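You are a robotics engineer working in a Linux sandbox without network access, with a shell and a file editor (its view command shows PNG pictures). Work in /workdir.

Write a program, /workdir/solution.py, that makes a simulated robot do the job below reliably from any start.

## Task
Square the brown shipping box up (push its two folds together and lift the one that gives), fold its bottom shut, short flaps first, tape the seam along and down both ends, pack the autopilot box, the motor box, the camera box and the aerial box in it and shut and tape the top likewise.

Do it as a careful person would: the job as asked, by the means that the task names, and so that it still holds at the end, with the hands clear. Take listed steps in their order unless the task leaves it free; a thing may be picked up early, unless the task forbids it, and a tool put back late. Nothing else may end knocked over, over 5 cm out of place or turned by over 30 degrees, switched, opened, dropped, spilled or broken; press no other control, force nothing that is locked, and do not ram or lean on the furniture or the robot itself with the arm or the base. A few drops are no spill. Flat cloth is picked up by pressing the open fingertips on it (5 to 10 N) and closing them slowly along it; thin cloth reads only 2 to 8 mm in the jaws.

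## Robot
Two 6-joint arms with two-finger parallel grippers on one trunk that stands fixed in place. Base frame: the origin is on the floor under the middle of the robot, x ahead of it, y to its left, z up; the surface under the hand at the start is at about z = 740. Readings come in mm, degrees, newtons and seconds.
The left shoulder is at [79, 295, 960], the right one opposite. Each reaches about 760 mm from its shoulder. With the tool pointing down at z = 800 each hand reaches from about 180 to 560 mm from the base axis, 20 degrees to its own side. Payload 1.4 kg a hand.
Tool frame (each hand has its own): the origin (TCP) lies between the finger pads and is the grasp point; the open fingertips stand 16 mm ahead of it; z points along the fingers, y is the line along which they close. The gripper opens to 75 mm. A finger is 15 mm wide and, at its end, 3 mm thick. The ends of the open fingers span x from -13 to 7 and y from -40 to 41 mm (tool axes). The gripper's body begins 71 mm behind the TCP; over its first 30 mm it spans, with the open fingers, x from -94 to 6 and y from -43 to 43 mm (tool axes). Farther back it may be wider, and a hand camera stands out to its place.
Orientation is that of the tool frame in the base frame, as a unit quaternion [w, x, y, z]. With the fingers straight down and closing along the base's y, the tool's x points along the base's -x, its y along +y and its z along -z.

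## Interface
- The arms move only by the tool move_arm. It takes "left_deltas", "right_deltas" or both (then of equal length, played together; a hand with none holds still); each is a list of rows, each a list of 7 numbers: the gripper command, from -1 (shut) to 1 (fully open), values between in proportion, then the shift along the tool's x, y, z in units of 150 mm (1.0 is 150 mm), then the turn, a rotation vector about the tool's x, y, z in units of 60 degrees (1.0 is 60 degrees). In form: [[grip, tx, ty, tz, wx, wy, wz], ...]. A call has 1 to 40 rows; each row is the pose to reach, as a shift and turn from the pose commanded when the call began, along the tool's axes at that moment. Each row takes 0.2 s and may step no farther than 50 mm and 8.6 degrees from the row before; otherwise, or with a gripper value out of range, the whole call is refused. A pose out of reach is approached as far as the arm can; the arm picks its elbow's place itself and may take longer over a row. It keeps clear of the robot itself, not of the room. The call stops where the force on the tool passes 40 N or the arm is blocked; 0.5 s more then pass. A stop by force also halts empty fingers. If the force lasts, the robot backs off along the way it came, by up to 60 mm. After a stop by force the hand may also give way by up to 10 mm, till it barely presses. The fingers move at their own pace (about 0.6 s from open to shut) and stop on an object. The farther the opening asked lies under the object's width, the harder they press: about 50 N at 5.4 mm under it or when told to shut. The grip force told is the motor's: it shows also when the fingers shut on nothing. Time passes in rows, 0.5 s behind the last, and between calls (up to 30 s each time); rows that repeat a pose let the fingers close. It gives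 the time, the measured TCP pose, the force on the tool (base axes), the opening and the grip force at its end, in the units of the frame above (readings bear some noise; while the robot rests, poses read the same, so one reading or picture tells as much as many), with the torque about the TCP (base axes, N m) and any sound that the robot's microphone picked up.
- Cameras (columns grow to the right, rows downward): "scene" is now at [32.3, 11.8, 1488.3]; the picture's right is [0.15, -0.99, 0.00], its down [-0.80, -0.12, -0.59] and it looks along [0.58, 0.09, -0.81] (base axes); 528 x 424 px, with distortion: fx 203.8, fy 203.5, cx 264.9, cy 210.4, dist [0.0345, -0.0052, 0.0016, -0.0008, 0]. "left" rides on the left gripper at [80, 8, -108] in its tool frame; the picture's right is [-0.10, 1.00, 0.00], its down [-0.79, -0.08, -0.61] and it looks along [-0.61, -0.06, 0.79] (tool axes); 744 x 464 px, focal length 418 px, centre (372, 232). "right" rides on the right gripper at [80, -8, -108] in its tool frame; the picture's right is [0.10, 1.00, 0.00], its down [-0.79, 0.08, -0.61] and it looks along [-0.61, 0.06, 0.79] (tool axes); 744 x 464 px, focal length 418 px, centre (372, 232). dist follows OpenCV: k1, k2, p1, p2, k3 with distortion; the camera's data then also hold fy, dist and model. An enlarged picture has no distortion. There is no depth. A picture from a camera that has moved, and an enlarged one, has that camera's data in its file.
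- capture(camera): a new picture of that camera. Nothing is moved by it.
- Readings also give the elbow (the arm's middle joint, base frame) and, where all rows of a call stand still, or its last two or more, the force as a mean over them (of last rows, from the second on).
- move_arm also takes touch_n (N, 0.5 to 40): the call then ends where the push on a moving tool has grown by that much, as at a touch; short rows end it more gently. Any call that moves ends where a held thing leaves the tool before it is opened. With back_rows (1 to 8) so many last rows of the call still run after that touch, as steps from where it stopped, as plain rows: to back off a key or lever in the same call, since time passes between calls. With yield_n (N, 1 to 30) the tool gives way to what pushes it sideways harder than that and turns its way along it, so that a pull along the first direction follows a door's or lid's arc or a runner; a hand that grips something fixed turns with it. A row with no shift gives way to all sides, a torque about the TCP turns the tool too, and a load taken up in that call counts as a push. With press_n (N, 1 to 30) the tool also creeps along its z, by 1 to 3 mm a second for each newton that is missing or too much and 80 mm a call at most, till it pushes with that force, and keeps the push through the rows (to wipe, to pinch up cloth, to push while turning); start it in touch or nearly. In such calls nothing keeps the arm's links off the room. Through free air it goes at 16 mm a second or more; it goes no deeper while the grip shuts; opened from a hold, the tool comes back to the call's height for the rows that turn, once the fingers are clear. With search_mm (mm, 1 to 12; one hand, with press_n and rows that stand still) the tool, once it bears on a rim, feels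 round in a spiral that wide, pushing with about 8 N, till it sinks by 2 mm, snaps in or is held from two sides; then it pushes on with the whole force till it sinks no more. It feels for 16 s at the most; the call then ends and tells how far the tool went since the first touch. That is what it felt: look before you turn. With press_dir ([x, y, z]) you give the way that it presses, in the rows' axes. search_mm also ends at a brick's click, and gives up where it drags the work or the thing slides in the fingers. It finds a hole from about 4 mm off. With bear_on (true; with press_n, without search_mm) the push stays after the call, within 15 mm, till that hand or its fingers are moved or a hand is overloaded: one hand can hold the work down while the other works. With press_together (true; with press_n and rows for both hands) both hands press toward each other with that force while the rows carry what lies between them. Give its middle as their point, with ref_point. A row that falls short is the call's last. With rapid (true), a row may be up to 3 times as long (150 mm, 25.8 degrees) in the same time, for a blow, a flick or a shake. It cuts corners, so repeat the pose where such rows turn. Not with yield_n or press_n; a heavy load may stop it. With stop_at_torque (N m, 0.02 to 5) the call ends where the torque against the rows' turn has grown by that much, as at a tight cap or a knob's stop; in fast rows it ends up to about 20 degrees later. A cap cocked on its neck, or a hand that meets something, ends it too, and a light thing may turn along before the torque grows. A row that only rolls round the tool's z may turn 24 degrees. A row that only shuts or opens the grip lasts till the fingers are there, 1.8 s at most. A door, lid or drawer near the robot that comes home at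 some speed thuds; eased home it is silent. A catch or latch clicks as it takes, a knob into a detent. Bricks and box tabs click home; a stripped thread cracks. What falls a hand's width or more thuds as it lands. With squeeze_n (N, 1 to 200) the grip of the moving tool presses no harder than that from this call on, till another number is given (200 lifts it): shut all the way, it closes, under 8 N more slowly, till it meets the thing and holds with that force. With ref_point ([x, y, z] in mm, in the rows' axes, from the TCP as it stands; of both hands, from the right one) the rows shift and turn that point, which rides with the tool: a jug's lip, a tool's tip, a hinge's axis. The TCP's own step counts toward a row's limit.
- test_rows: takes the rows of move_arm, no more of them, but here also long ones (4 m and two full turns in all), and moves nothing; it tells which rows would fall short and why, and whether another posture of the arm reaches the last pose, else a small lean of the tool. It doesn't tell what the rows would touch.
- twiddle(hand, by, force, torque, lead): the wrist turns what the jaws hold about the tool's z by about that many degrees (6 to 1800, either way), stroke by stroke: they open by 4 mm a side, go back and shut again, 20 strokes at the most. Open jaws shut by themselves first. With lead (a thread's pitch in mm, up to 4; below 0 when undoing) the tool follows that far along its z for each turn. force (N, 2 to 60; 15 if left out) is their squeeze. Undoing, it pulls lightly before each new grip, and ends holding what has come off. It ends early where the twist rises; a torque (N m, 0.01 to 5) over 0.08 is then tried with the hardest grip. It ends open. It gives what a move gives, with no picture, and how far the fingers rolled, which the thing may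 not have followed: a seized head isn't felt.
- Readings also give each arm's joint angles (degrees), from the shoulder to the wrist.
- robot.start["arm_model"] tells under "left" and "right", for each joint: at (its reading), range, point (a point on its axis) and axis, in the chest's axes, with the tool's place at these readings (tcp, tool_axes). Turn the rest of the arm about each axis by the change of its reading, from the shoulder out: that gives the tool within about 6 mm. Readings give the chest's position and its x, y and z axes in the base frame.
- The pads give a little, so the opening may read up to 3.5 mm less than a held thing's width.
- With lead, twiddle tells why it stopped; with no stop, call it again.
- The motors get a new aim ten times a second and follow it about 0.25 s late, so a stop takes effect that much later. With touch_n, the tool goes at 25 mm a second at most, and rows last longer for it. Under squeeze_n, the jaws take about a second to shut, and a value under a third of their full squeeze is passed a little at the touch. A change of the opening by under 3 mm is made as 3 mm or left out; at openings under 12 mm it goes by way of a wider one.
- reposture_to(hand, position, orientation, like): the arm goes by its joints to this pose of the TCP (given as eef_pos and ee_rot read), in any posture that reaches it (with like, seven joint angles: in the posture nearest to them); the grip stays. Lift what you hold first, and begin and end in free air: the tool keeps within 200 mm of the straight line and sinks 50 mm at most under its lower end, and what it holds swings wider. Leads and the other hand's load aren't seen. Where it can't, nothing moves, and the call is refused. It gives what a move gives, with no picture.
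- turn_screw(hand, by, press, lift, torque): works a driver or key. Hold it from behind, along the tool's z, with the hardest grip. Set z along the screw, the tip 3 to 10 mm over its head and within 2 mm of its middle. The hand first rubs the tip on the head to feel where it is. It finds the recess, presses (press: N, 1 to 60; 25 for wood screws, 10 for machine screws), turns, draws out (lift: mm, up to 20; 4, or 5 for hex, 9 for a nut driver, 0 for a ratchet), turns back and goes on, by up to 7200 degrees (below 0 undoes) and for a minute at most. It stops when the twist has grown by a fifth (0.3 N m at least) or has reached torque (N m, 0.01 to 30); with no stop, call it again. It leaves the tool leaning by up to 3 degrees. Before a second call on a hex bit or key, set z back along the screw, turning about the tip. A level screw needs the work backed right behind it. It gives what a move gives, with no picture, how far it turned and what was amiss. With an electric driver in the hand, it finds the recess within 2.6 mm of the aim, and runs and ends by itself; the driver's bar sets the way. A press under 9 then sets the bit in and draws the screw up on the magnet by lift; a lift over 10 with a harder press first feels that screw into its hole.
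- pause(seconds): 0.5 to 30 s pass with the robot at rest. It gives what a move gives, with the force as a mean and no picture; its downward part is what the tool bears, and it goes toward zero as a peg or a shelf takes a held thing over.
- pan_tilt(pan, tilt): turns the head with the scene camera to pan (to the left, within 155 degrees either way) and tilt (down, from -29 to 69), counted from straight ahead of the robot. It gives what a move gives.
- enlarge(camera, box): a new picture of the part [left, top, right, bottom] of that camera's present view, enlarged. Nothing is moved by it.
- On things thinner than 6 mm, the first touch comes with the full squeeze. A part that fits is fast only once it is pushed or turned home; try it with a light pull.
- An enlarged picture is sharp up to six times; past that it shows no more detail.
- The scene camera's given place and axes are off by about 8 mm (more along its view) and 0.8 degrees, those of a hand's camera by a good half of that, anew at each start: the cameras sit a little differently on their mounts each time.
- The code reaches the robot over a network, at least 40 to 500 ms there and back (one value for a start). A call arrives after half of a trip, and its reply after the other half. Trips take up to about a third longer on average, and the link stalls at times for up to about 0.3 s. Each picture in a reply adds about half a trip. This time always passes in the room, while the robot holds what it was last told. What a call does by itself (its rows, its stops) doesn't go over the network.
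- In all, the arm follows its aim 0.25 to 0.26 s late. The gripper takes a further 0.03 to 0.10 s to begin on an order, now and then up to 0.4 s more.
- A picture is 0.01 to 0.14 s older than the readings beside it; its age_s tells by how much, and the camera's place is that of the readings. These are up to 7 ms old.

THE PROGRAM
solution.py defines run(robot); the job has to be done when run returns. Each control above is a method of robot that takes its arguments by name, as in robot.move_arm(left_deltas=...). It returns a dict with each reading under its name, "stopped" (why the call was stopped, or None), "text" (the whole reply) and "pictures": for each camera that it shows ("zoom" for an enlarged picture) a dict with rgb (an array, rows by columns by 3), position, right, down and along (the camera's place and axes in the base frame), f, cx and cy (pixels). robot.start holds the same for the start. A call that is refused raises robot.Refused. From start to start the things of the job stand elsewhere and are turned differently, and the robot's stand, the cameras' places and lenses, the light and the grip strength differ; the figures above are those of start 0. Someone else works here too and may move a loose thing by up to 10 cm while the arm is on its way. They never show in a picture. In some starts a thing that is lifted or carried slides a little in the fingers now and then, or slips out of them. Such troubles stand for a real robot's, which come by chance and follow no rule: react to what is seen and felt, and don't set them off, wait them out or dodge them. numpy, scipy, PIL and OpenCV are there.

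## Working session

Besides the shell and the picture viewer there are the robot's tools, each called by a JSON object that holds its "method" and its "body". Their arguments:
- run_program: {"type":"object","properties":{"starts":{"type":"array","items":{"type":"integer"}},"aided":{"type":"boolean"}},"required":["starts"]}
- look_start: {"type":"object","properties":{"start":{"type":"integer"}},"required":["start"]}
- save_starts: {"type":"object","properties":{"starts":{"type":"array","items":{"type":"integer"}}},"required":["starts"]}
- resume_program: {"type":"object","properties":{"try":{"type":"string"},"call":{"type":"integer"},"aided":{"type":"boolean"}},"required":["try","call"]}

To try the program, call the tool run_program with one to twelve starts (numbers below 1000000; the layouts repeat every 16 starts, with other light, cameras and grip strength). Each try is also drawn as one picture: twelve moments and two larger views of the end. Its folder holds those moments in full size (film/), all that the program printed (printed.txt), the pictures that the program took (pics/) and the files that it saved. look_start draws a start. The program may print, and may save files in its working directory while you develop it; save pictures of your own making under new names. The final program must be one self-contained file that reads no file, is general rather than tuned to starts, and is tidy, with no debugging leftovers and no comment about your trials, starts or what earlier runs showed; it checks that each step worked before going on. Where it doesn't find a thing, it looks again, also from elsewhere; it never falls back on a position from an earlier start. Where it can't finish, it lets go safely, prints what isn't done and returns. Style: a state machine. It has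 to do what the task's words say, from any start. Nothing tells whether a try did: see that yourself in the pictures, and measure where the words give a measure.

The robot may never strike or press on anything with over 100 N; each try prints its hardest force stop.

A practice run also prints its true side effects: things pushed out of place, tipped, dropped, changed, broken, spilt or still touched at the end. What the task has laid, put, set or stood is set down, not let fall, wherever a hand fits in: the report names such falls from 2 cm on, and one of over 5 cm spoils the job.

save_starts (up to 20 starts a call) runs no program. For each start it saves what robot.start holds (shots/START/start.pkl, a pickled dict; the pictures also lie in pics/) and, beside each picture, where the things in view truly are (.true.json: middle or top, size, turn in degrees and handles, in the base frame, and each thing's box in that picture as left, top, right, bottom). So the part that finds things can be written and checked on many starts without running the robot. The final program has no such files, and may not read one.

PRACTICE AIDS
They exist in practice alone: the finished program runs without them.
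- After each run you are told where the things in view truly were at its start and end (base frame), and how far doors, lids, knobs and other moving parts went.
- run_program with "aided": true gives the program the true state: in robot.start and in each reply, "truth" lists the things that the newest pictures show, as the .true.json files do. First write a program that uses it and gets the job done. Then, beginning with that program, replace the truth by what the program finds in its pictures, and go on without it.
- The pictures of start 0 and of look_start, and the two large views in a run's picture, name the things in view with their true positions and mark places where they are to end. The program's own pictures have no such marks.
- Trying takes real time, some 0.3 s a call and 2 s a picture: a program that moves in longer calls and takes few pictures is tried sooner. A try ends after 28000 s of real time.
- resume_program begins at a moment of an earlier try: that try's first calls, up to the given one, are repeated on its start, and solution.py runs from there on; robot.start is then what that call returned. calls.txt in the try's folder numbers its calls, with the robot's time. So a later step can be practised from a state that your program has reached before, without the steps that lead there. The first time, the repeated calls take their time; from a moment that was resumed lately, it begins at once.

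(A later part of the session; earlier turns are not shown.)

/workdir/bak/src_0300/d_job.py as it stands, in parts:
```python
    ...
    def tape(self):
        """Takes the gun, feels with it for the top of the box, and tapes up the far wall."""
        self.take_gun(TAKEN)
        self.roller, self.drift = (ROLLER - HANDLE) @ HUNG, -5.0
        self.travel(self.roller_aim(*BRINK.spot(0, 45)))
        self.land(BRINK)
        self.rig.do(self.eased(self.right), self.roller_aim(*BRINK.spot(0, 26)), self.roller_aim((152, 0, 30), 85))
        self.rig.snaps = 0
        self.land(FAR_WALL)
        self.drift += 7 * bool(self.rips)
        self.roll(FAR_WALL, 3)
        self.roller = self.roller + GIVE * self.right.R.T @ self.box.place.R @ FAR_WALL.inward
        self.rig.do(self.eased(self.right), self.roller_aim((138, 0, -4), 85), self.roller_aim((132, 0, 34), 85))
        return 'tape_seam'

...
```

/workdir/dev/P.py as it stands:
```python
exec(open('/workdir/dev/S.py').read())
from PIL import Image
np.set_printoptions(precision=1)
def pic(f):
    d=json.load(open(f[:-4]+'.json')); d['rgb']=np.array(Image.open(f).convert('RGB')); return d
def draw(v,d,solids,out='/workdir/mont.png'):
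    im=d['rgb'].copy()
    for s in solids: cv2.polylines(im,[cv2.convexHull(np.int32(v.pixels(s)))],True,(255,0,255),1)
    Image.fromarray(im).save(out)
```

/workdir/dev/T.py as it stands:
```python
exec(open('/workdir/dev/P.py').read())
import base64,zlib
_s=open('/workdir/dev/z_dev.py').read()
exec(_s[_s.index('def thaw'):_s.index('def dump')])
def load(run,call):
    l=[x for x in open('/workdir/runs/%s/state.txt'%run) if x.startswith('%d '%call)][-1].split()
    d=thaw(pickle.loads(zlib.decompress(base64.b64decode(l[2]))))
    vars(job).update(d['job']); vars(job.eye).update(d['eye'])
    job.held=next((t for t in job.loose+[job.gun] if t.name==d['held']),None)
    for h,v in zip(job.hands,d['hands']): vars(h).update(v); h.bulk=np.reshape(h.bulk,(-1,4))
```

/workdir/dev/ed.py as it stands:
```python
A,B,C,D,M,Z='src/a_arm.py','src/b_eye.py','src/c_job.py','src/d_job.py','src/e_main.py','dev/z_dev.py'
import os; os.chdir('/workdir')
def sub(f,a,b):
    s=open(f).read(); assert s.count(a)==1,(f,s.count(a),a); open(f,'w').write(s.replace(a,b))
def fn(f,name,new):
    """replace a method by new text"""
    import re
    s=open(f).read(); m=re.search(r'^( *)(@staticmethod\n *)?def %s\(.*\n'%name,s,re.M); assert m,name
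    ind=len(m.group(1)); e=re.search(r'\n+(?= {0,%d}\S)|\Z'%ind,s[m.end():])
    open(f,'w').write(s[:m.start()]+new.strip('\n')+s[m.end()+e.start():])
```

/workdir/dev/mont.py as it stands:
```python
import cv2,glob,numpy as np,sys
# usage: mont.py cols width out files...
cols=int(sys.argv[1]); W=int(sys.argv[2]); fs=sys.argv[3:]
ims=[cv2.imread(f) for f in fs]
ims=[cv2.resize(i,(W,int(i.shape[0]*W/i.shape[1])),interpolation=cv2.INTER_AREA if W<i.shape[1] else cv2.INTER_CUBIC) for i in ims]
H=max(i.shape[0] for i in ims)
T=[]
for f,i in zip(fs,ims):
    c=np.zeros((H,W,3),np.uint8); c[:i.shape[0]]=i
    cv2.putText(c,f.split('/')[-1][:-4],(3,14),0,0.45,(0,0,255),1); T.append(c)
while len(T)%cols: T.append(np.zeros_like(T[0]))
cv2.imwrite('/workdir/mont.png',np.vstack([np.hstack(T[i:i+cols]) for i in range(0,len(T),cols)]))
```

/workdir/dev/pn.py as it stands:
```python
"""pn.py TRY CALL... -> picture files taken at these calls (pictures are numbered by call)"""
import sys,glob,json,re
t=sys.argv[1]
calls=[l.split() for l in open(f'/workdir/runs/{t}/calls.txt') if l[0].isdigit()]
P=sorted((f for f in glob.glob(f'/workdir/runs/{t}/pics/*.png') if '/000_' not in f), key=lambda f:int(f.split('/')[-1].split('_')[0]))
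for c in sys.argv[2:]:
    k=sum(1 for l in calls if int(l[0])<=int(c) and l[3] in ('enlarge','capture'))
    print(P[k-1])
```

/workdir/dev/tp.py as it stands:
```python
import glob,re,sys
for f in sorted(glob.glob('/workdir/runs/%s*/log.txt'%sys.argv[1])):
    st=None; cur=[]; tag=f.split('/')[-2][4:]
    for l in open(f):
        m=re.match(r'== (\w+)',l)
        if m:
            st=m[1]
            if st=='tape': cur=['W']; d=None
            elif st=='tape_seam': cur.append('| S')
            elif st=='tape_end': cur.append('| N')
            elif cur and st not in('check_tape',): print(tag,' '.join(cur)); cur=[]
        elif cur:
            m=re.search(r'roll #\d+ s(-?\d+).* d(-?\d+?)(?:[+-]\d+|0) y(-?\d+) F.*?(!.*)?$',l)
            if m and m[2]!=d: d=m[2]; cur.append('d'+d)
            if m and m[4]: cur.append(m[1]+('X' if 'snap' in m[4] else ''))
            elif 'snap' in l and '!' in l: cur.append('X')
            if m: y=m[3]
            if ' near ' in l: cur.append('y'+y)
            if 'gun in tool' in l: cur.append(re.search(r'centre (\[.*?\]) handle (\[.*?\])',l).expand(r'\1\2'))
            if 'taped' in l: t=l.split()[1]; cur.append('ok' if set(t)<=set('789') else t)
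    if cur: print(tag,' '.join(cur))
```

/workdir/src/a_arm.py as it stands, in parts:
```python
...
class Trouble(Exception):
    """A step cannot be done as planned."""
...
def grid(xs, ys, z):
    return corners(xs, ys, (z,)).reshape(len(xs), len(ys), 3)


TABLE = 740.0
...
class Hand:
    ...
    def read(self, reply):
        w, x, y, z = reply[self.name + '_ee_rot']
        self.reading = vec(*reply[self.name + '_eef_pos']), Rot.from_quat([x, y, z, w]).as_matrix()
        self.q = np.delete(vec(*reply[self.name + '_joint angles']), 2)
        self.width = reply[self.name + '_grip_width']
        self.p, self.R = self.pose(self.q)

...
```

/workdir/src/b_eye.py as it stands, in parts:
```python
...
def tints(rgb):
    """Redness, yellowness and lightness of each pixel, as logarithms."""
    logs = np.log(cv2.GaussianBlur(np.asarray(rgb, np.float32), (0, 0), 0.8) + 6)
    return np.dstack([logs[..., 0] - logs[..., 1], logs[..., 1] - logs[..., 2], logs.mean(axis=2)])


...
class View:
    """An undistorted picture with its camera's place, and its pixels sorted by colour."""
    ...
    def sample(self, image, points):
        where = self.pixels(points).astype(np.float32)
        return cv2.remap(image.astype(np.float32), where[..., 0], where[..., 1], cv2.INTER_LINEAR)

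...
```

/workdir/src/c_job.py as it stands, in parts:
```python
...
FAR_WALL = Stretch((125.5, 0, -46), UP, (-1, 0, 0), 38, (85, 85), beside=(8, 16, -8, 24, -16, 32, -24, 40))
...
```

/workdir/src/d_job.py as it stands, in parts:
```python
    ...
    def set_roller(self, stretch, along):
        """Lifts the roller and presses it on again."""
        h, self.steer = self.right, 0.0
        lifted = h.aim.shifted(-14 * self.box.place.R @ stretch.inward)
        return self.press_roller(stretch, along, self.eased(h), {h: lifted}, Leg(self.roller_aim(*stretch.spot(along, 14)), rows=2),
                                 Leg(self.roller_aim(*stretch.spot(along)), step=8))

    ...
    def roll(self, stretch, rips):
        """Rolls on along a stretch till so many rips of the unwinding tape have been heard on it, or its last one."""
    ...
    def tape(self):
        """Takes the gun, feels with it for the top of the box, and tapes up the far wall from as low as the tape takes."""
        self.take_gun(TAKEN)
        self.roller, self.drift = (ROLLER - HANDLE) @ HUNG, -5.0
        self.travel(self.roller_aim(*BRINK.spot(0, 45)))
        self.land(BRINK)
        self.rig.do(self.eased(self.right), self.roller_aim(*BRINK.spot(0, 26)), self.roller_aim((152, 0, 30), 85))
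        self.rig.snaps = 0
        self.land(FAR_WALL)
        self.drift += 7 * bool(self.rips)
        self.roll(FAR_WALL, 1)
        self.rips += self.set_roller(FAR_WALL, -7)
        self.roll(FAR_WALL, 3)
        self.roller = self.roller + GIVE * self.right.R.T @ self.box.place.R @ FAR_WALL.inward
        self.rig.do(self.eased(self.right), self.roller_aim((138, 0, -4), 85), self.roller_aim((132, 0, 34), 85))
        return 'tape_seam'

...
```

```bash
cd /workdir && python3 dev/tp.py 095 | sed -E 's/S (-?[0-9]+ ){12}\| N/S12 N/; s/ y-?[0-9]+ \[.*\]//' | cut -c1-150; for d in runs/095*; do echo $(basename $d) $(grep -B1 "snap #[0-9]* in" $d/log.txt | grep -o " e\[[^]]*\]"); done
```

```text
start304 W d-5 d3 d11 5 d22 13 35 | S12 N -1 6 22 X ok
start304 W d-5 d3 5 d14 -3X 0X | S 1X 10 29 46 66 85 104 124 145 162 181 201 | N -1 7 24 X
start304 W d-5 d3 d11 1 d22 -9X 3X | S -2X 11 27 49 68 83 104 120 139 161 181 202 | N -3 6 22 X
start304 W d-5 d3 5 d14 -7X 1X | S -1X 8 31 46 65 83 100 121 138 156 177 197 | N -6 8 23 X
start304 W d-5 d3 5 d14 -4X 3X | S -1X 12 30 52 67 84 102 123 141 163 180 201 | N -4 5 25 X
start304 W d-5 d3 d11 2 d22 -6X 1X | S 1X 9 26 48 67 80 103 119 143 161 182 201 | N -2 8 28 X
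start304 W d-5 d3 d11 2 d22 -6X 5X | S -1X 11 29 45 64 82 101 121 141 161 179 196 | N -5 5 23 X
start304 W d-5 d3 d11 4 d22 -4X 3X | S -3X 10 31 46 66 84 103 119 140 159 181 200 | N -3 6 26 X
start304 W d-5 d3 d11 3 d22 -7X 6X | S -1X 10 28 48 68 82 105 120 140 164 179 202 | N -5 3 23 X
start304 W d-5 d3 d11 1 d22 -9X 0X | S 0X 10 32 47 67 85 103 120 143 163 183 201 | N -3 1 25 X
start304 W d-5 d3 d11 2 d22 -7X 1X | S 0X 13 32 48 68 85 102 124 139 160 181 200 | N -6 4 26 X
start304 W d-5 d3 d11 2 d22 -11X -1X | S -2X 10 32 46 66 83 102 124 144 164 180 202 | N -2 3 26 X
start304 W d-5 d3 d11 3 d22 -6X 0X | S -2X 9 27 48 69 84 99 122 142 159 180 201 | N -3 4 25 X
start304 W d-5 d3 5 d14 15 34 | S12 N -2 1 26 X ok
start305 W d-5 d3 3 d14 13 33 | S12 N -2 4 27 X ok
start305 W d-5 d3 3 d14 12 34 | S12 N -6 4 26 X ok
start306 W d-5 d3 3 d14 10 36 | S12 N -2 6 26 X ok
start306 W d-5 d3 d11 3 d22 -7X -4X | S -2X 13 32 53 70 92 105 129 143 162 187 204 | N -2 7 22 X
start306 W d-5 d3 d11 4 d22 -6X -3X | S 2X 17 32 52 71 91 107 125 146 168 183 204 | N -1 8 27 X
start306 W d-5 d3 -1 d14 -6X 2X | S 1X 16 34 50 71 90 110 125 147 163 184 202 | N -5 4 23 X
start306 W d-5 d3 d11 8 d22 12 31 | S12 N 0 3 24 X ok
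start307 W d-5 d3 -2 d14 12 33 | S12 N -5 6 36 X ok
start307 W d-5 d3 d11 2 d22 -7X -4X | S 0X 13 34 53 70 92 107 125 144 161 182 204 | N -4 7 26 X
start307 W d-5 d3 1X d14 5X 16 | S12 N -2 5 32 X
start307 W
start307 W d-5 d3 d11 4 d22 -4X -3X | S -1X 12 33 49 69 88 105 125 141 159 182 201 | N -2 3 24 X
start307 W
start307 W d-5 d3 2 d14 -7X 3X | S 0X 14 33 54 69 85 106 123 143 159 180 d6 d22 201 d33 | N -1 4 26 X
start307 W d-5 d3 d11 2 d22 -8X -2X | S 0X 11 31 50 65 83 107 126 141 162 182 202 | N -5 8 26 X
start307 W d-5 3 d2 -7X 2X | S 0X 19 32 54 73 92 d-6 d10 111 d21 126 146 163 184 201 | N -6 7 24 X
start307 W d-5 2 d2 -9X 0X | S 2X 15 32 53 71 88 107 123 145 163 182 d-6 d10 206 d21 | N -8 6 25 X
start307 W d-5 d3 d11 0 d22 -9X -2X | S -1X 14 34 52 71 89 107 124 145 161 182 200 | N -4 3 24 X
start307 W d-5 d3 d11 -1 d22 -10X -1X | S 1X 15 29 48 69 83 106 123 139 161 181 200 | N -10 4 24 X
start307 W d-5 d3 3 d14 -5X 2X | S -2X 17 34 50 72 89 110 125 148 160 181 204 | N -3 8 27 X
start307 W d-5 d3 1 d14 -6X 1X | S 1X 13 32 53 67 91 104 123 146 162 183 d6 d22 203 d33 | N -3 5 28 X
start307 W d-5 d3 1 d14 -7X 7X | S -15X -21X
start308 W d-5 d3 d11 4 d22 14 35 | S12 N -4 9 24 X ok
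start308 W d-5 d3 d11 -2 d22 -7X -1X | S -1X 12 30 48 69 86 105 125 143 162 185 201 | N -2 7 25 X
start308 W d-5 d3 d11 0 d22 -11X 2X | S 0X 14 34 52 70 91 103 123 148 166 181 206 | N -3 10 26 X
start308 W d-5 d3 d11 d-13 d19 -1 d30 -9X 0X | S -2X 11 31 51 69 83 101 120 143 162 183 202 | N 1 6 28 X
start308 W d-5 d3 d11 4 d22 -5X 1X | S -3X 11 30 50 71 90 104 126 141 165 186 204 | N 2 4 23 X
start308 W d-5 d3 d11 2 d22 -7X 3X | S 0X 13 31 51 68 92 105 124 148 165 188 205 | N -3 6 25 X
start308 W d-5 d3 d11 2 d22 -7X 3X | S 0X 14 32 52 67 86 109 130 146 164 184 201 | N -2 5 25 X
start308 W d-5 d3 d11 4 d22 -9X 2X | S -3X 16 35 51 71 86 103 127 149 163 185 202 | N -7 5 24 X
start308 W d-5 d3 d11 5 d22 -4X -2X | S 0X 11 34 50 71 90 104 126 148 163 184 201 | N -2 6 24 X
start308 W d-5 d3 d11 d-13 d19 -1 d30 0X -9X | S -2X 17 32 51 74 92 108 127 147 167 184 204 | N -3 5 23 X
start308 W d-5 d3 d11 9 d22 9 -2X | S -1X 11 30 50 71 85 104 125 143 162 184 202 | N -5 4 24 X
start308 W d-5 d3 d11 0 d22 -11X -1X | S 1X 13 34 49 69 83 101 122 144 161 184 199 | N -3 5 25 X
start308 W d-5 d3 d11 0 d22 -1X -11X | S -1X 17 36 56 72 89 102 125 144 162 183 d14 d30 207 d41 | N -2 4 23
start308 W d-5 d3 d11 -1 d22 -8X -1X | S -1X 14 32 53 68 87 106 121 144 161 181 201 | N 0 8 27 X
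start308 W d-5 d3 d11 -2 d22 -2X -9X | S -3X 14 35 54 72 90 109 127 146 166 186 207 | N -1 6 23 X
start308 W d-5 d3 d11 d-13 d19 -1 d30 -9X -2X | S -4X 12 29 51 66 86 102 125 143 164 183 201 | N -4 8 23 X
start309 W d-5 d3 d11 2 d22 14 34 | S12 N -1 7 27 X ok
start309 W d-5 d3 2 d14 -6X 1X | S 0X 11 34 49 70 88 108 123 144 163 183 202 | N -3 4 25 X
start309 W d-5 d3 d11 2 d22 -6X 0X | S -2X 14 34 50 70 87 109 124 146 163 183 201 | N -1 7 27 X
start309 W d-5 d3 3 d14 -7X -1X | S 0X 13 35 51 71 85 103 125 146 163 184 203 | N -3 6 26 X
start309 W d-5 d3 2 d14 -8X 0X | S 1X 14 32 53 68 84 104 125 147 164 185 202 | N -3 5 25 X
start309 W d-5 d3 0 d14 -9X 1X | S -3X 13 35 50 70 84 102 123 146 163 183 202 | N -4 6 25 X
start309 W d-5 d3 d11 1 d22 -6X 1X | S 1X 14 30 52 67 88 103 125 145 163 183 201 | N -6 2 24 X
start309 W d-5 d3 d11 3 d22 -7X 1X | S -1X 12 35 51 70 89 109 124 145 167 183 205 | N -4 5 26 X
start309 W d-5 d3 2 d14 -6X 3X | S -1X 17 34 50 71 90 109 127 147 165 186 203 | N -3 5 25 X
start309 W d-5 d3 2 d14 -7X 1X | S 0X 16 30 51 71 84 104 122 142 166 186 201 | N -5 3 23 X
start309 W d-5 d3 2 d14 -6X 2X | S -2X 13 34 51 71 90 109 125 145 163 184 203 | N -3 5 25 X
start309 W d-5 d3 d11 2 d22 -6X 2X | S -1X 13 31 52 67 85 103 126 145 163 184 203 | N -4 4 25 X
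start309 W d-5 d3 d11 1 d22 -8X 3X | S -2X 14 31 52 68 86 106 126 144 164 184 201 | N -5 5 25 X
start309 W d-5 d3 d11 2 d22 -9X -1X | S 1X 13 31 51 72 85 105 124 146 164 183 201 | N -4 5 24 X
start309 W d-5 d3 d11 3 d22 -8X 1X | S 1X 15 33 49 68 86 105 126 145 165 184 203 | N -5 5 24 X
start309 W d-5 d3 1 d14 -9X 4X | S 1X 16 33 50 69 87 106 127 148 164 183 201 | N -1 6 26 X
start310 W d-5 d3 3 d14 14 34 | S12 N -5 4 23 X ok
start310 W d-5 d3 d11 -2X d22 -2X -11X | S 1X 14 33 53 73 90 112 126 148 170 191 208 | N -3 8 27 X
start310 W d-5 d3 d11 -2 d22 -8X 0X | S -2X 12 32 48 67 87 101 122 145 168 184 203 | N -7 4 23 X
start310 W d-5 d3 d11 0 d22 -7X 0X | S -1X 11 33 52 69 83 102 125 144 161 181 201 | N -4 2 24 X
start310 W d-5 d3 d11 1 d22 -10X 2X | S -1X 12 35 49 68 90 104 126 146 167 187 203 | N -5 6 24 X
start310 W d-5 d3 d11 -2 d22 -2X 4X | S -1X 14 34 54 67 86 106 127 147 169 189 206 | N -2 3 22 X
start310 W d-5 d3 d11 1 d22 -9X 0X | S -2X 10 30 48 69 88 102 128 144 163 187 204 | N -5 3 23 X
start310 W d-5 d3 d11 4 d22 -8X 1X | S 0X 11 31 50 70 87 108 124 144 168 186 204 | N 3 24 X
start310 W d-5 d3 1 d14 -8X 0X | S -4X 13 33 49 69 89 103 123 150 165 187 208 | N -2 3 23 X
start310 W d-5 d3 d11 2 d22 -9X 3X | S -2X 10 29 48 67 86 107 128 145 165 186 207 | N -7 3 25 X
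start310 W d-5 d3 d11 -2X d22 -3X 2X | S -2X 11 31 51 66 85 108 123 148 169 186 206 | N -7 3 26 X
start310 W d-5 d3 d11 3 d22 -7X 0X | S -3X 11 33 48 69 86 105 126 145 167 187 206 | N -4 2 21 X
start310 W d-5 d3 d11 -1 d22 -3X -2X | S -1X 12 32 53 72 87 106 126 144 165 185 205 | N -3 5 26 X
start310 W d-5 d3 -3 d14 2X 13 | S12 N -3 6 25 X
start310 W d-5 d3 d11 -1 d22 -10X 1X | S -3X 12 31 48 67 88 107 129 146 163 184 205 | N 0 23 X
start310 W d-5 d3 d11 -3 d22 -1X -13X | S -2X 13 31 49 70 86 107 131 145 166 187 206 | N -8 2 21 X
start311 W d-5 d3 d11 3 d22 11 32 | S12 N 1 7 25 X ok
start311 W d-5 d3 d11 2 d22 -7X 1X | S 0X 18 35 55 70 89 108 130 152 170 185 207 | N -2 7 26 X
start311 W d-5 d3 d11 0 d22 -9X -2X | S 0X 16 31 50 70 88 107 129 150 165 186 205 | N -3 4 27 X
start311 W d-5 d3 d11 d-13 d19 1 d30 -6X 1X | S -1X 12 31 49 70 89 108 124 143 166 183 204 | N -2 6 26 X
start311 W d-5 d3 d11 5 d22 -6X 2X | S 1X 13 30 51 71 90 109 124 146 167 184 205 | N -1 5 25 X
start311 W d-5 d3 d11 1 d22 -7X 1X | S 0X 13 31 51 71 88 108 125 148 166 184 204 | N -1 6 26 X
start311 W d-5 d3 d11 d-13 d19 -4 d30 -5X 0X | S 0X 15 35 57 72 89 108 129 146 166 188 208 | N 1 2 26 X
start311 W d-5 d3 d11 2 d22 -7X 1X | S 1X 14 37 52 73 91 108 129 145 167 187 205 | N 0 5 25 X
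start311 W d-5 d3 d11 3 d22 -7X -1X | S 0X 17 32 53 70 91 109 129 148 166 184 205 | N -2 4 26 X
start311 W d-5 d3 d11 d-13 d19 -2 d30 -10X -3X | S -1X 15 33 54 69 87 108 127 145 169 187 208 | N 0 6 26 X
start311 W d-5 d3 d11 d-13 d19 -2 d30 -9X -1X | S 0X 16 36 50 70 89 107 130 146 167 188 206 | N 2 8 27 X
start311 W d-5 d3 d11 d-13 d19 -2 d30 -11X -2X | S -2X 18 35 50 70 90 107 129 149 166 189 204 | N 0 7 26 X
start311 W d-5 d3 d11 1 d22 -9X 1X | S 0X 13 32 52 71 90 113 128 147 168 188 207 | N -1 5 25 X
start312 W d-5 -1 d2 14 38 | S12 N 0 9 26 X ok
start312 W d-5 d3 d11 2 d22 -5X 3X | S -1X 15 33 53 70 87 110 131 151 169 188 207 | N -3 8 26 X
start312 W d-5 d3 d11 d-13 5 d-24 -5X -1X | S 1X 20 34 55 75 89 109 131 153 175 192 210 | N -2 8 30 X
start312 W d-5 d3 d11 7 d22 -5X -2X | S -2X 17 38 53 74 95 109 128 149 169 189 210 | N -2 3 22 X
start312 W d-5 d3 d11 d-13 1 d-24 -8X 1X | S 2X 17 36 56 71 95 111 133 149 171 192 212 | N 2 5 27 X
start312 W d-5 d3 d11 0 d22 0X -9 | S -13X
start312 W d-5 d3 d11 1 d22 -7X 3X | S -2X 15 34 54 74 94 107 132 151 174 191 206 | N 1 28 X
start312 W d-5 d3 d11 -2 d22 -11 -8 | S -14X
start312 W d-5 d3 d11 4 d22 -6X 1X | S -1X 16 34 51 69 88 109 128 151 175 187 207 | N -1 3 27 X
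start312 W
start312 W
start312 W d-5 d3 d11 -1 d22 -11X 2X | S -2X 15 33 54 74 93 113 132 153 171 194 210 | N -2 3 26 X
start312 W d-5 d3 d11 2 d22 -4X 8X | S -14
start312 W d-5 d3 d11 0 d22 -6X 3X | S 1X 14 36 52 72 88 109 128 149 167 186 206 | N -2 6 26 X
start312 W d-5 d3 d11 -3 d22 -3X 3X | S -1X 14 32 52 73 91 105 130 151 169 188 207 | N 0 3 28 X
start312 W d-5 d3 d11 0 d22 -8X 2X | S -1X 13 36 51 70 88 106 130 150 171 191 210 | N 1 2 5 X
start313 W d-5 d3 d11 0 d22 13 35 | S12 N -1 6 28 X ok
start313 W d-5 d3 0 d14 -6X 1X | S 0X 16 31 51 67 91 104 125 146 162 185 203 | N -2 4 25 X
start313 W d-5 d3 d11 4 d22 -6X 4X | S -2X 10 32 52 68 85 105 126 142 162 179 201 | N -6 7 22 X
start313 W d-5 d3 d11 0 d22 -7X 1X | S -1X 13 32 52 67 85 105 125 141 165 180 202 | N -2 6 26 X
start313 W d-5 d3 d11 2 d22 -9X -1X | S 0X 10 30 50 65 88 102 120 144 160 183 202 | N -3 4 26 X
start313 W d-5 d3 d11 1 d22 -8X 1X | S 1X 11 34 50 71 88 106 123 145 161 182 204 | N -5 5 24 X
start313 W d-5 d3 d11 1 d22 -8X -1X | S -1X 15 34 53 68 87 106 125 142 168 185 201 | N 0 6 25 X
start313 W d-5 d3 d11 1 d22 -8X 0X | S -2X 15 30 48 71 86 107 124 143 162 182 202 | N -5 3 25 X
start313 W d-5 d3 d11 d-13 d19 -1 d30 -8X 0X | S -1X 14 34 50 69 86 106 122 142 162 180 203 | N -1 5 25 X
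start313 W d-5 d3 d11 -1 d22 -10X -2X | S 0X 15 33 50 69 87 107 124 144 162 182 201 | N -4 4 25 X
start313 W d-5 d3 d11 2 d22 -8X 0X | S 2X 12 35 49 68 88 109 124 144 167 182 206 | N -1 4 26 X
start313 W d-5 d3 d11 0 d22 -10X -2X | S 0X 12 31 51 67 87 103 122 144 161 181 201 | N -1 6 26 X
start313 W d-5 d3 d11 -1 d22 -6X -1X | S -1X 12 30 52 65 83 103 122 143 160 182 204 | N -1 4 26 X
start313 W d-5 d3 d11 d-13 2 d-24 d-16 d-8 d-32 d0 d-40 d8 d-48 d16 31 d27 | S -20
start313 W d-5 d3 d11 d-13 d19 -1 d30 -8X -1X | S -1X 14 32 52 68 85 105 127 146 165 182 204 | N -2 5 24 X
start313 W d-5 d3 d11 1 d22 -8X 0X | S -2X 15 35 56 70 88 106 128 149 165 185 205 | N -2 4 23 X
start314 W d-5 d3 d11 4 d22 14 34 | S12 N 0 7 27 X ok
start314 W d-5 d3 d11 2 d22 -5X 2X | S -2X 14 33 50 69 87 107 128 142 166 186 199 | N -4 5 25 X
start314 W d-5 d3 d11 3 d22 -6X 6X | S -5X 10 27 48 69 87 102 123 144 163 182 201 | N -2 4 25 X
start314 W d-5 d3 d11 d-13 d19 d-21 3 d-32 -5X 1X | S 1X 15 36 52 71 89 109 126 146 165 184 203 | N -3 5 24 X
start314 W d-5 d3 2 d14 -7X 2X | S -1X 15 29 49 69 85 103 126 146 164 184 202 | N -6 8 25 X
start314 W d-5 d3 d11 2 d22 -6X 1X | S 2X 11 32 47 66 85 104 120 144 161 181 199 | N -3 7 23 X
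start314 W d-5 d3 d11 1 d22 -6X 0X | S -2X 12 31 51 67 84 102 126 141 162 183 201 | N -2 6 25 X
start314 W d-5 d3 d11 4 d22 -5X 2X | S -3X 11 33 49 68 87 106 121 141 165 179 198 | N -4 5 24 X
start314 W d-5 d3 d11 1 d22 -8X 4X | S -2X 13 31 48 67 85 104 124 144 162 180 202 | N -3 4 22 X
start314 W d-5 d3 d11 1 d22 -8X 2X | S 1X 12 30 51 70 89 106 123 145 162 186 200 | N -4 3 24 X
start314 W d-5 d3 d11 0 d22 -9X 0X | S -1X 11 28 48 64 87 106 121 141 163 182 200 | N -6 3 24 X
start314 W d-5 d3 d11 2 d22 -7X 0X | S -1X 13 31 51 66 85 104 126 142 163 181 201 | N -2 5 24 X
start314 W d-5 d3 d11 -1 d22 -11X 0X | S 1X 9 29 49 70 88 105 127 142 164 185 203 | N -5 3 23 X
start314 W d-5 d3 d11 3 d22 -8X 0X | S 2X 12 30 52 67 89 103 123 144 166 180 198 | N -3 4 26 X
start314 W d-5 d3 d11 1 d22 -8X -1X | S -4X 12 30 51 66 86 104 126 142 164 182 198 | N -4 6 25 X
start315 W d-5 d3 d11 8 d22 14 35 | S12 N -7 5 23 X ok
start315 W d-5 d3 d11 d-13 d19 1 d30 -9X 2X | S -1X 12 34 48 67 88 105 126 146 168 187 203 | N 0 3 27 X
start315 W d-5 d3 d11 -1 d22 -10X 3X | S -1X 10 31 47 65 85 103 125 145 165 184 202 | N 0 3 22 X
start315 W d-5 d3 d11 1 d22 -8X 4X | S 0X 11 27 48 66 84 105 123 142 168 188 203 | N -2 7 25 X
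start315 W d-5 d3 d11 3 d22 -6X 6X | S 1X 13 34 50 69 84 102 123 142 165 183 199 | N -2 4 26 X
start315 W d-5 d3 d11 3 d22 -5X 2X | S -2X 12 32 52 71 89 104 127 145 163 185 202 | N -1 3 27 X
start315 W d-5 d3 d11 5 d22 -2X 4X | S -3X 12 31 47 68 84 105 128 142 167 185 205 | N -4 4 23 X
start315 W d-5 d3 d11 d-13 d19 -3 d30 3X 16 | S12 N 0 4 23 X
start315 W d-5 d3 d11 1 d22 -7X 1X | S -3X 10 32 50 66 84 104 126 145 164 186 202 | N 2 2 6 X
start315 W d-5 d3 d11 -2 d22 -3X -1X | S -2X 13 31 51 70 88 107 125 144 165 182 201 | N -5 4 24 X
start315 W d-5 d3 5 d14 -4X 4X | S 1X 13 31 52 72 85 109 126 148 167 183 203 | N -1 9 27 X
start315 W d-5 d3 d11 3 d22 -9X -1X | S -1X 12 30 51 71 84 102 124 146 165 183 204 | N -3 4 24 X
start315 W d-5 d3 d11 0X d22 0X -9X | S -1X 13 32 52 68 85 104 125 147 164 186 206 | N -1 6 24 X
start315 W d-5 d3 d11 4 d22 -2X -1X | S -1X 10 29 49 69 85 105 127 144 162 182 204 | N -5 3 22 X
start315 W d-5 d3 d11 -1 d22 -3X 3X | S -3X 11 31 50 70 88 106 121 143 165 186 205 | N -5 4 24 X
start315 W d-5 d3 d11 4 d22 -6X 3X | S 0X 12 29 50 71 88 108 123 144 161 183 200 | N -3 4 26 X
095_start304 e[-2 1 4] e[9 -5 8] e[4 -2 6] e[3 0 5]
095_start305 e[2 2 7] e[8 -2 7] e[1 1 4] e[8 -6 15]
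095_start306 e[-1 1 4] e[7 -6 7] e[0 -1 9] e[0 0 2]
095_start307 e[0 -1 5] e[7 -6 8] e[-5 2 4] e[1 0 4]
095_start308 e[1 1 4] e[9 -5 9] e[2 0 7] e[2 0 4]
095_start309 e[-1 2 3] e[6 -2 6] e[2 0 2] e[0 -1 3]
095_start310 e[0 1 6] e[8 -5 9] e[4 -2 6] e[0 -1 5]
095_start311 e[2 -2 6] e[10 -6 11] e[5 -3 8] e[4 -3 11]
095_start312 e[0 0 4] e[7 -6 8] e[3 2 4] e[1 -2 3]
095_start313 e[1 1 7] e[6 -4 6] e[3 -1 10] e[2 -1 3]
095_start314 e[0 0 5] e[8 -5 8] e[2 -1 4] e[0 -1 3]
095_start315 e[0 1 4] e[8 -4 7] e[2 -1 5] e[1 0 4]
```

```bash
cd /workdir && python3 - <<'E'
exec(open('/workdir/dev/ed.py').read())
sub(D,"""        self.roll(FAR_WALL, 1)
        self.rips += self.set_roller(FAR_WALL, -7)
        self.roll(FAR_WALL, 3)
""","""        self.roll(FAR_WALL, 3)
        if self.rips < 3 or self.rig.snaps:
            raise Trouble('the tape does not reach down the far wall')
""")
sub(D,'feels with it for the top of the box, and tapes up the far wall from as low as the tape takes."""','feels with it for the top of the box, and tapes up the far wall."""')
E
sh() { grep -m${4:-1} -B$2 -A$3 "$5" runs/095_start$1/log.txt | tail -$(($2+$3+1)) | sed -E 's/ +/ /g; s/:[0-9]+ / /; s/ t[0-9]+ / /' | cut -c1-135; echo; }; sh 315 7 8 1 "STOP"; sh 311 2 44 1 "STOP"
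```

```text
 snap #201 leftW=90 left_b=152 {'centre': [345.0, -24.0, 866.0], 'yaw': -89.0, 'tilt': 90}
 .short_flaps #202 L[442 80 998] e[0 0 -2] r0 F[0 -1 -3] w0 R[445 -134 999] e[1 -3 -1] r0 F[-2 0 -3] w0 
== ready_gun #202 t354
 .withdraw #203 R[93 -516 975] e[1 -1 2] r0 F[2 0 0] w0 
 see #204 tape ok [0.9] (584 -625 32) 
 .move_gun #205 R[610 -597 839] e[-2 1 1] r1 F[-5 3 0] w0 
 see #206 tape NO [0.88] (584 -625 32) err(1 -5 3) 
 .move_gun #208 R[601 -580 803] e[0 0 0] r0 F[1 -1 0] w0 STOP stopped in row 5 (right hand): the force on the tool passed its limit at 
!! Trouble a move was stopped: stopped in row 5 (right hand): the force on the tool passed its limit at 40 N (the readings are from aft
== let_go #208 t369
 .relax #209 L[442 81 1000] e[0 0 0] r0 F[-1 1 -1] w0 R[600 -580 802] e[-1 0 0] r0 F[0 0 -1] w0 
 .draw_back #210 L[433 118 1045] e[0 1 -2] r0 F[-1 0 -1] w0 
 .draw_back #211 R[568 -563 845] e[-4 2 -10] r1 F[4 -3 0] w0 
== ready_gun #211 t374
 .withdraw #212 R[93 -516 978] e[1 -2 4] r2 F[1 -2 1] w0 
 see #213 tape ok [0.9] (584 -620 31) 

 .tape_end #2158 R[390 6 894] e[-1 1 3] r1 F[0 0 -6] w22 !snap 
== check_tape #2158 t3118
 .leave_gun #2160 R[472 -471 813] e[0 0 0] r0 F[1 0 -1] w0 !thud STOP stopped in row 2 (right hand): the held thing left the tool; the 
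!! Trouble a move was stopped: stopped in row 2 (right hand): the held thing left the tool; the commanded pose is now the measured one 
== let_go #2160 t3129
 .relax #2161 L[311 421 1003] e[0 0 0] r0 F[0 0 0] w0 R[480 -463 826] e[8 8 13] r4 F[0 -1 -1] w0 
 .draw_back #2163 L[293 415 1064] e[-1 -1 -1] r0 F[0 -2 -2] w0 
 .draw_back #2164 R[462 -480 874] e[0 1 -3] r1 F[-2 3 -1] w0 
== check_tape #2164 t3134
 .withdraw #2165 L[309 420 1004] e[-1 -1 1] r0 F[0 1 1] w0 R[303 -419 1000] e[0 -1 0] r0 F[4 -1 3] w0 
 see #2166 shipping ok [0.87] (486 -114 -46) [104 90 90 90] err(-3 1 -2) back_b=90 back_t=90 front_t=90 leftW=90 left_t=90 right_b=90 r
== ready_gun #2166 t3138
 .withdraw #2167 R[71 -533 978] e[-2 0 0] r1 F[1 -2 0] w0 
 see #2168 tape ok [0.73, 0.72] (639 -556 38) 
 .move_gun #2169 R[663 -528 840] e[0 -1 2] r0 F[-1 0 0] w0 
 see #2170 tape ok [0.74, 0.87] (595 -613 -115) err(-40 -68 6) 
!! Moved the tape gun has been moved [('ready_gun', 1716), ('move_gun', 1705), ('approach', 1035)]
== let_go #2170 t3147
 .relax #2171 L[309 420 1003] e[0 -1 -1] r0 F[0 1 1] w0 R[666 -526 841] e[2 1 1] r0 F[-5 1 0] w0 
 .draw_back #2172 L[291 416 1066] e[0 0 1] r0 F[-1 -1 -2] w0 
 .draw_back #2173 R[631 -513 887] e[1 1 -3] r0 F[4 -1 0] w0 
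== ready_gun #2173 t3153
 .withdraw #2174 R[74 -534 978] e[1 -1 0] r0 F[1 -1 0] w0 
 see #2175 tape ok [0.71, 0.73] (590 -605 -119) 
 .move_gun #2176 R[580 -640 841] e[1 1 3] r0 F[-7 4 0] w0 
 see #2177 tape NO [0.69, 0.73] (590 -605 -119) err(-45 -60 2) 
 .move_gun #2180 R[535 -518 837] e[2 2 -1] r0 F[0 0 -2] w0 
== ready_gun #2180 t3173
 .withdraw #2181 R[73 -533 977] e[0 0 0] r0 F[1 -3 2] w0 
 see #2182 tape ok [0.65, 0.74] (629 -519 -8) 
 .take_gun #2183 R[556 -527 806] e[0 -1 2] r0 F[1 0 0] w60 
 see #2184 tape NO [0.73, 0.49] (629 -519 -8) err(0 -13 -20) 
 .take_gun #2186 R[605 -537 786] e[13 -6 30] r4 F[-6 2 6] w60 
 .take_gun #2189 R[542 -517 775] e[-14 9 -29] r4 F[5 -1 -2] w60 
!! Trouble the tape gun was missed [('ready_gun', 1716), ('move_gun', 1699), ('take_gun', 1669)]
== let_go #2189 t3191
 .relax #2190 L[291 416 1067] e[-1 0 0] r0 F[1 0 0] w0 R[541 -516 774] e[-1 1 0] r0 F[3 -1 0] w60 
 .draw_back #2191 R[515 -515 830] e[0 -1 -2] r0 F[3 -1 -1] w60 
== ready_gun #2191 t3194
 .withdraw #2192 R[73 -534 978] e[-1 -1 0] r0 F[1 -2 1] w60 
 see #2193 tape ok [0.74, 0.74] (638 -519 -9) 
 .take_gun #2194 R[565 -522 806] e[0 2 2] r0 F[-5 4 0] w60 
 see #2195 tape NO [0.74, 0.75] (638 -519 -9) err(1 -13 -21) 
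 .take_gun #2197 R[613 -538 786] e[12 -8 30] r4 F[-6 2 7] w60 
 .take_gun #2200 R[554 -516 777] e[-11 9 -27] r3 F[4 -1 -2] w60 
!! Trouble the tape gun was missed [('ready_gun', 1716), ('move_gun', 1699), ('take_gun', 1669)]
== let_go #2200 t3211
```

```bash
cd /workdir && grep -A24 "== let_go #2200" runs/095_start311/log.txt | sed -E 's/ +/ /g; s/:[0-9]+ / /; s/ t[0-9]+ / /' | cut -c1-110 | tail -22; python3 dev/mont.py 3 500 $(python3 dev/pn.py 095_start311 2153 2166 2168 2175 2182 2193 | tr '\n' ' ')
```

```text
== let_go #2200 t3211
 .relax #2201 L[290 417 1068] e[0 0 0] r0 F[1 -1 0] w0 R[553 -515 777] e[-1 0 0] r0 F[2 0 -1] w60 
 .draw_back #2202 R[527 -512 831] e[0 0 -3] r0 F[4 -3 0] w60 
 .withdraw #2203 L[170 517 982] e[-1 -1 2] r1 F[1 -1 1] w0 R[74 -533 978] e[1 0 0] r0 F[0 -4 2] w60 
== end #2203 t3218
```

View /workdir/mont.png

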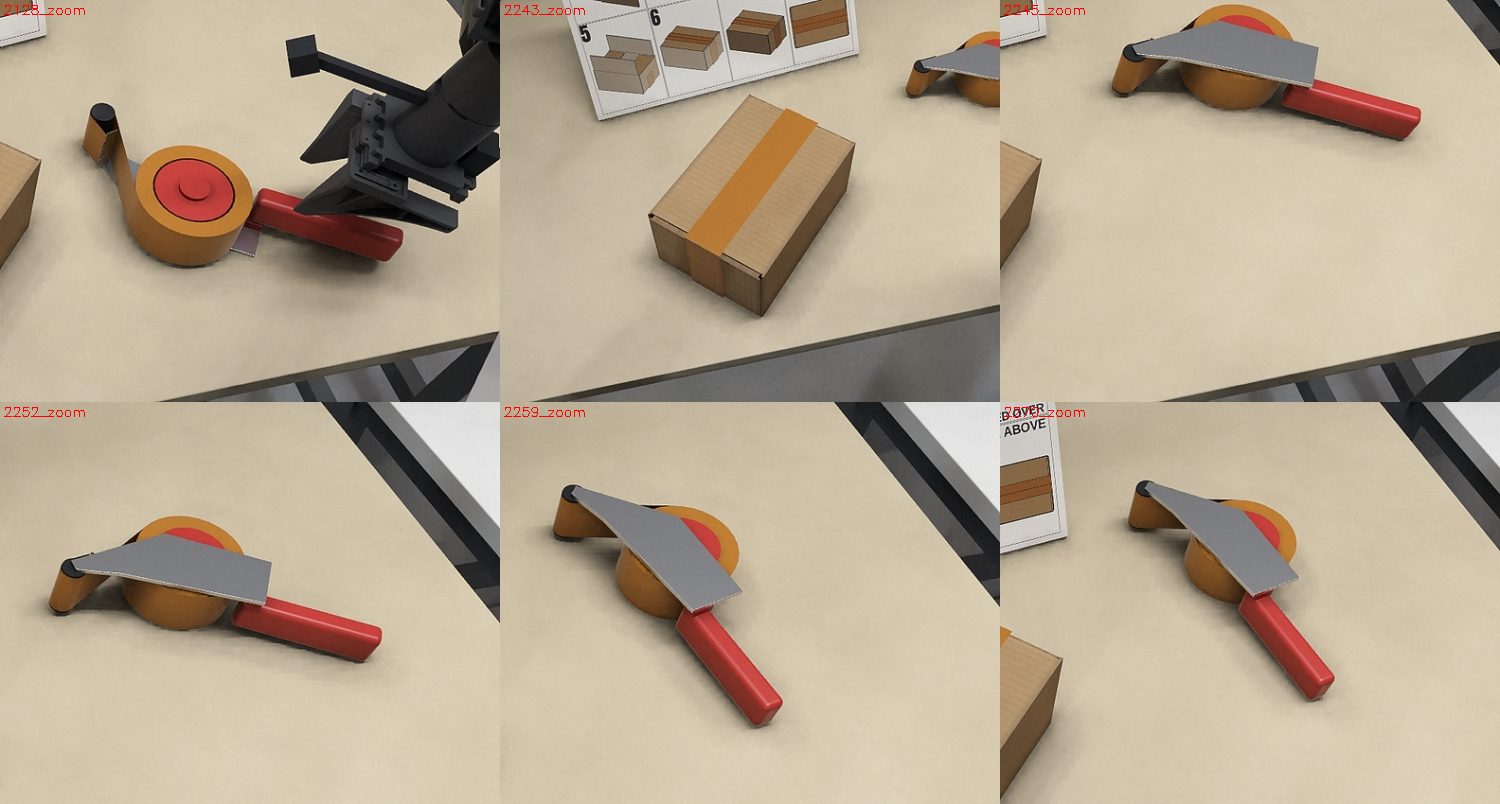

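```bash
cd /workdir && cat > /tmp/g.py <<'E'
exec(open('/workdir/dev/T.py').read())
load('095_start311',2180)
f='/workdir/runs/095_start311/pics/2259_zoom.png'; d=pic(f); v=View(d,job.eye.tints['scene'],job.eye.shift,job.eye.twist)
# rectified top view at z=57
xs,ys=np.arange(440,840,0.5),np.arange(-330,-730,-0.5)
im=np.dstack([v.sample(d['rgb'][...,k],grid(xs[::-1],ys,TABLE+57)) for k in range(3)]).astype(np.uint8)
im=np.ascontiguousarray(im)
for k in range(0,800,100): cv2.line(im,(k,0),(k,799),(0,0,255)); cv2.line(im,(0,k),(799,k),(0,0,255))
Image.fromarray(im).save('/workdir/mont.png')
for name,px in (('plate',(215/500,130/402)),('table',(.2,.8))):
    H,W=v.light.shape; print(name,v.light[int(px[1]*H),int(px[0]*W)],v.warmth[int(px[1]*H),int(px[0]*W)])
E
python3 /tmp/g.py; grep -h "see #[0-9]* tape" runs/081_start19/log.txt runs/082_start19/log.txt | tail -5; ls runs/081_start19/pics | tail -3; ls runs/082_start19/pics | tail -3; ls runs/076_start19/pics | tail -2; grep -h -A12 "STOP" runs/095_start314/log.txt | grep "see.*tape"
```

```text
plate -0.4555993 0.9889648
table 0.09208584 -0.005129099
 see #42 tape ok [0.86] (529 -444 5) 
 see #44 tape NO [0.84] (529 -444 5) err(4 -1 1) 
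 see #57 tape ok [0.86] (471 -442 56) 
 see #59 tape ok [0.86] (471 -442 56) 
 see #61 tape NO [0.85] (471 -442 56) err(1 -4 3) 
472_zoom.png
474_zoom.json
474_zoom.png
073_zoom.png
081_zoom.json
081_zoom.png
394_zoom.json
394_zoom.png
 see #822 tape ok [0.9, 0.9] (513 -500 36) 
 see #2119 tape ok [0.9, 0.9] (539 -488 15) 
```

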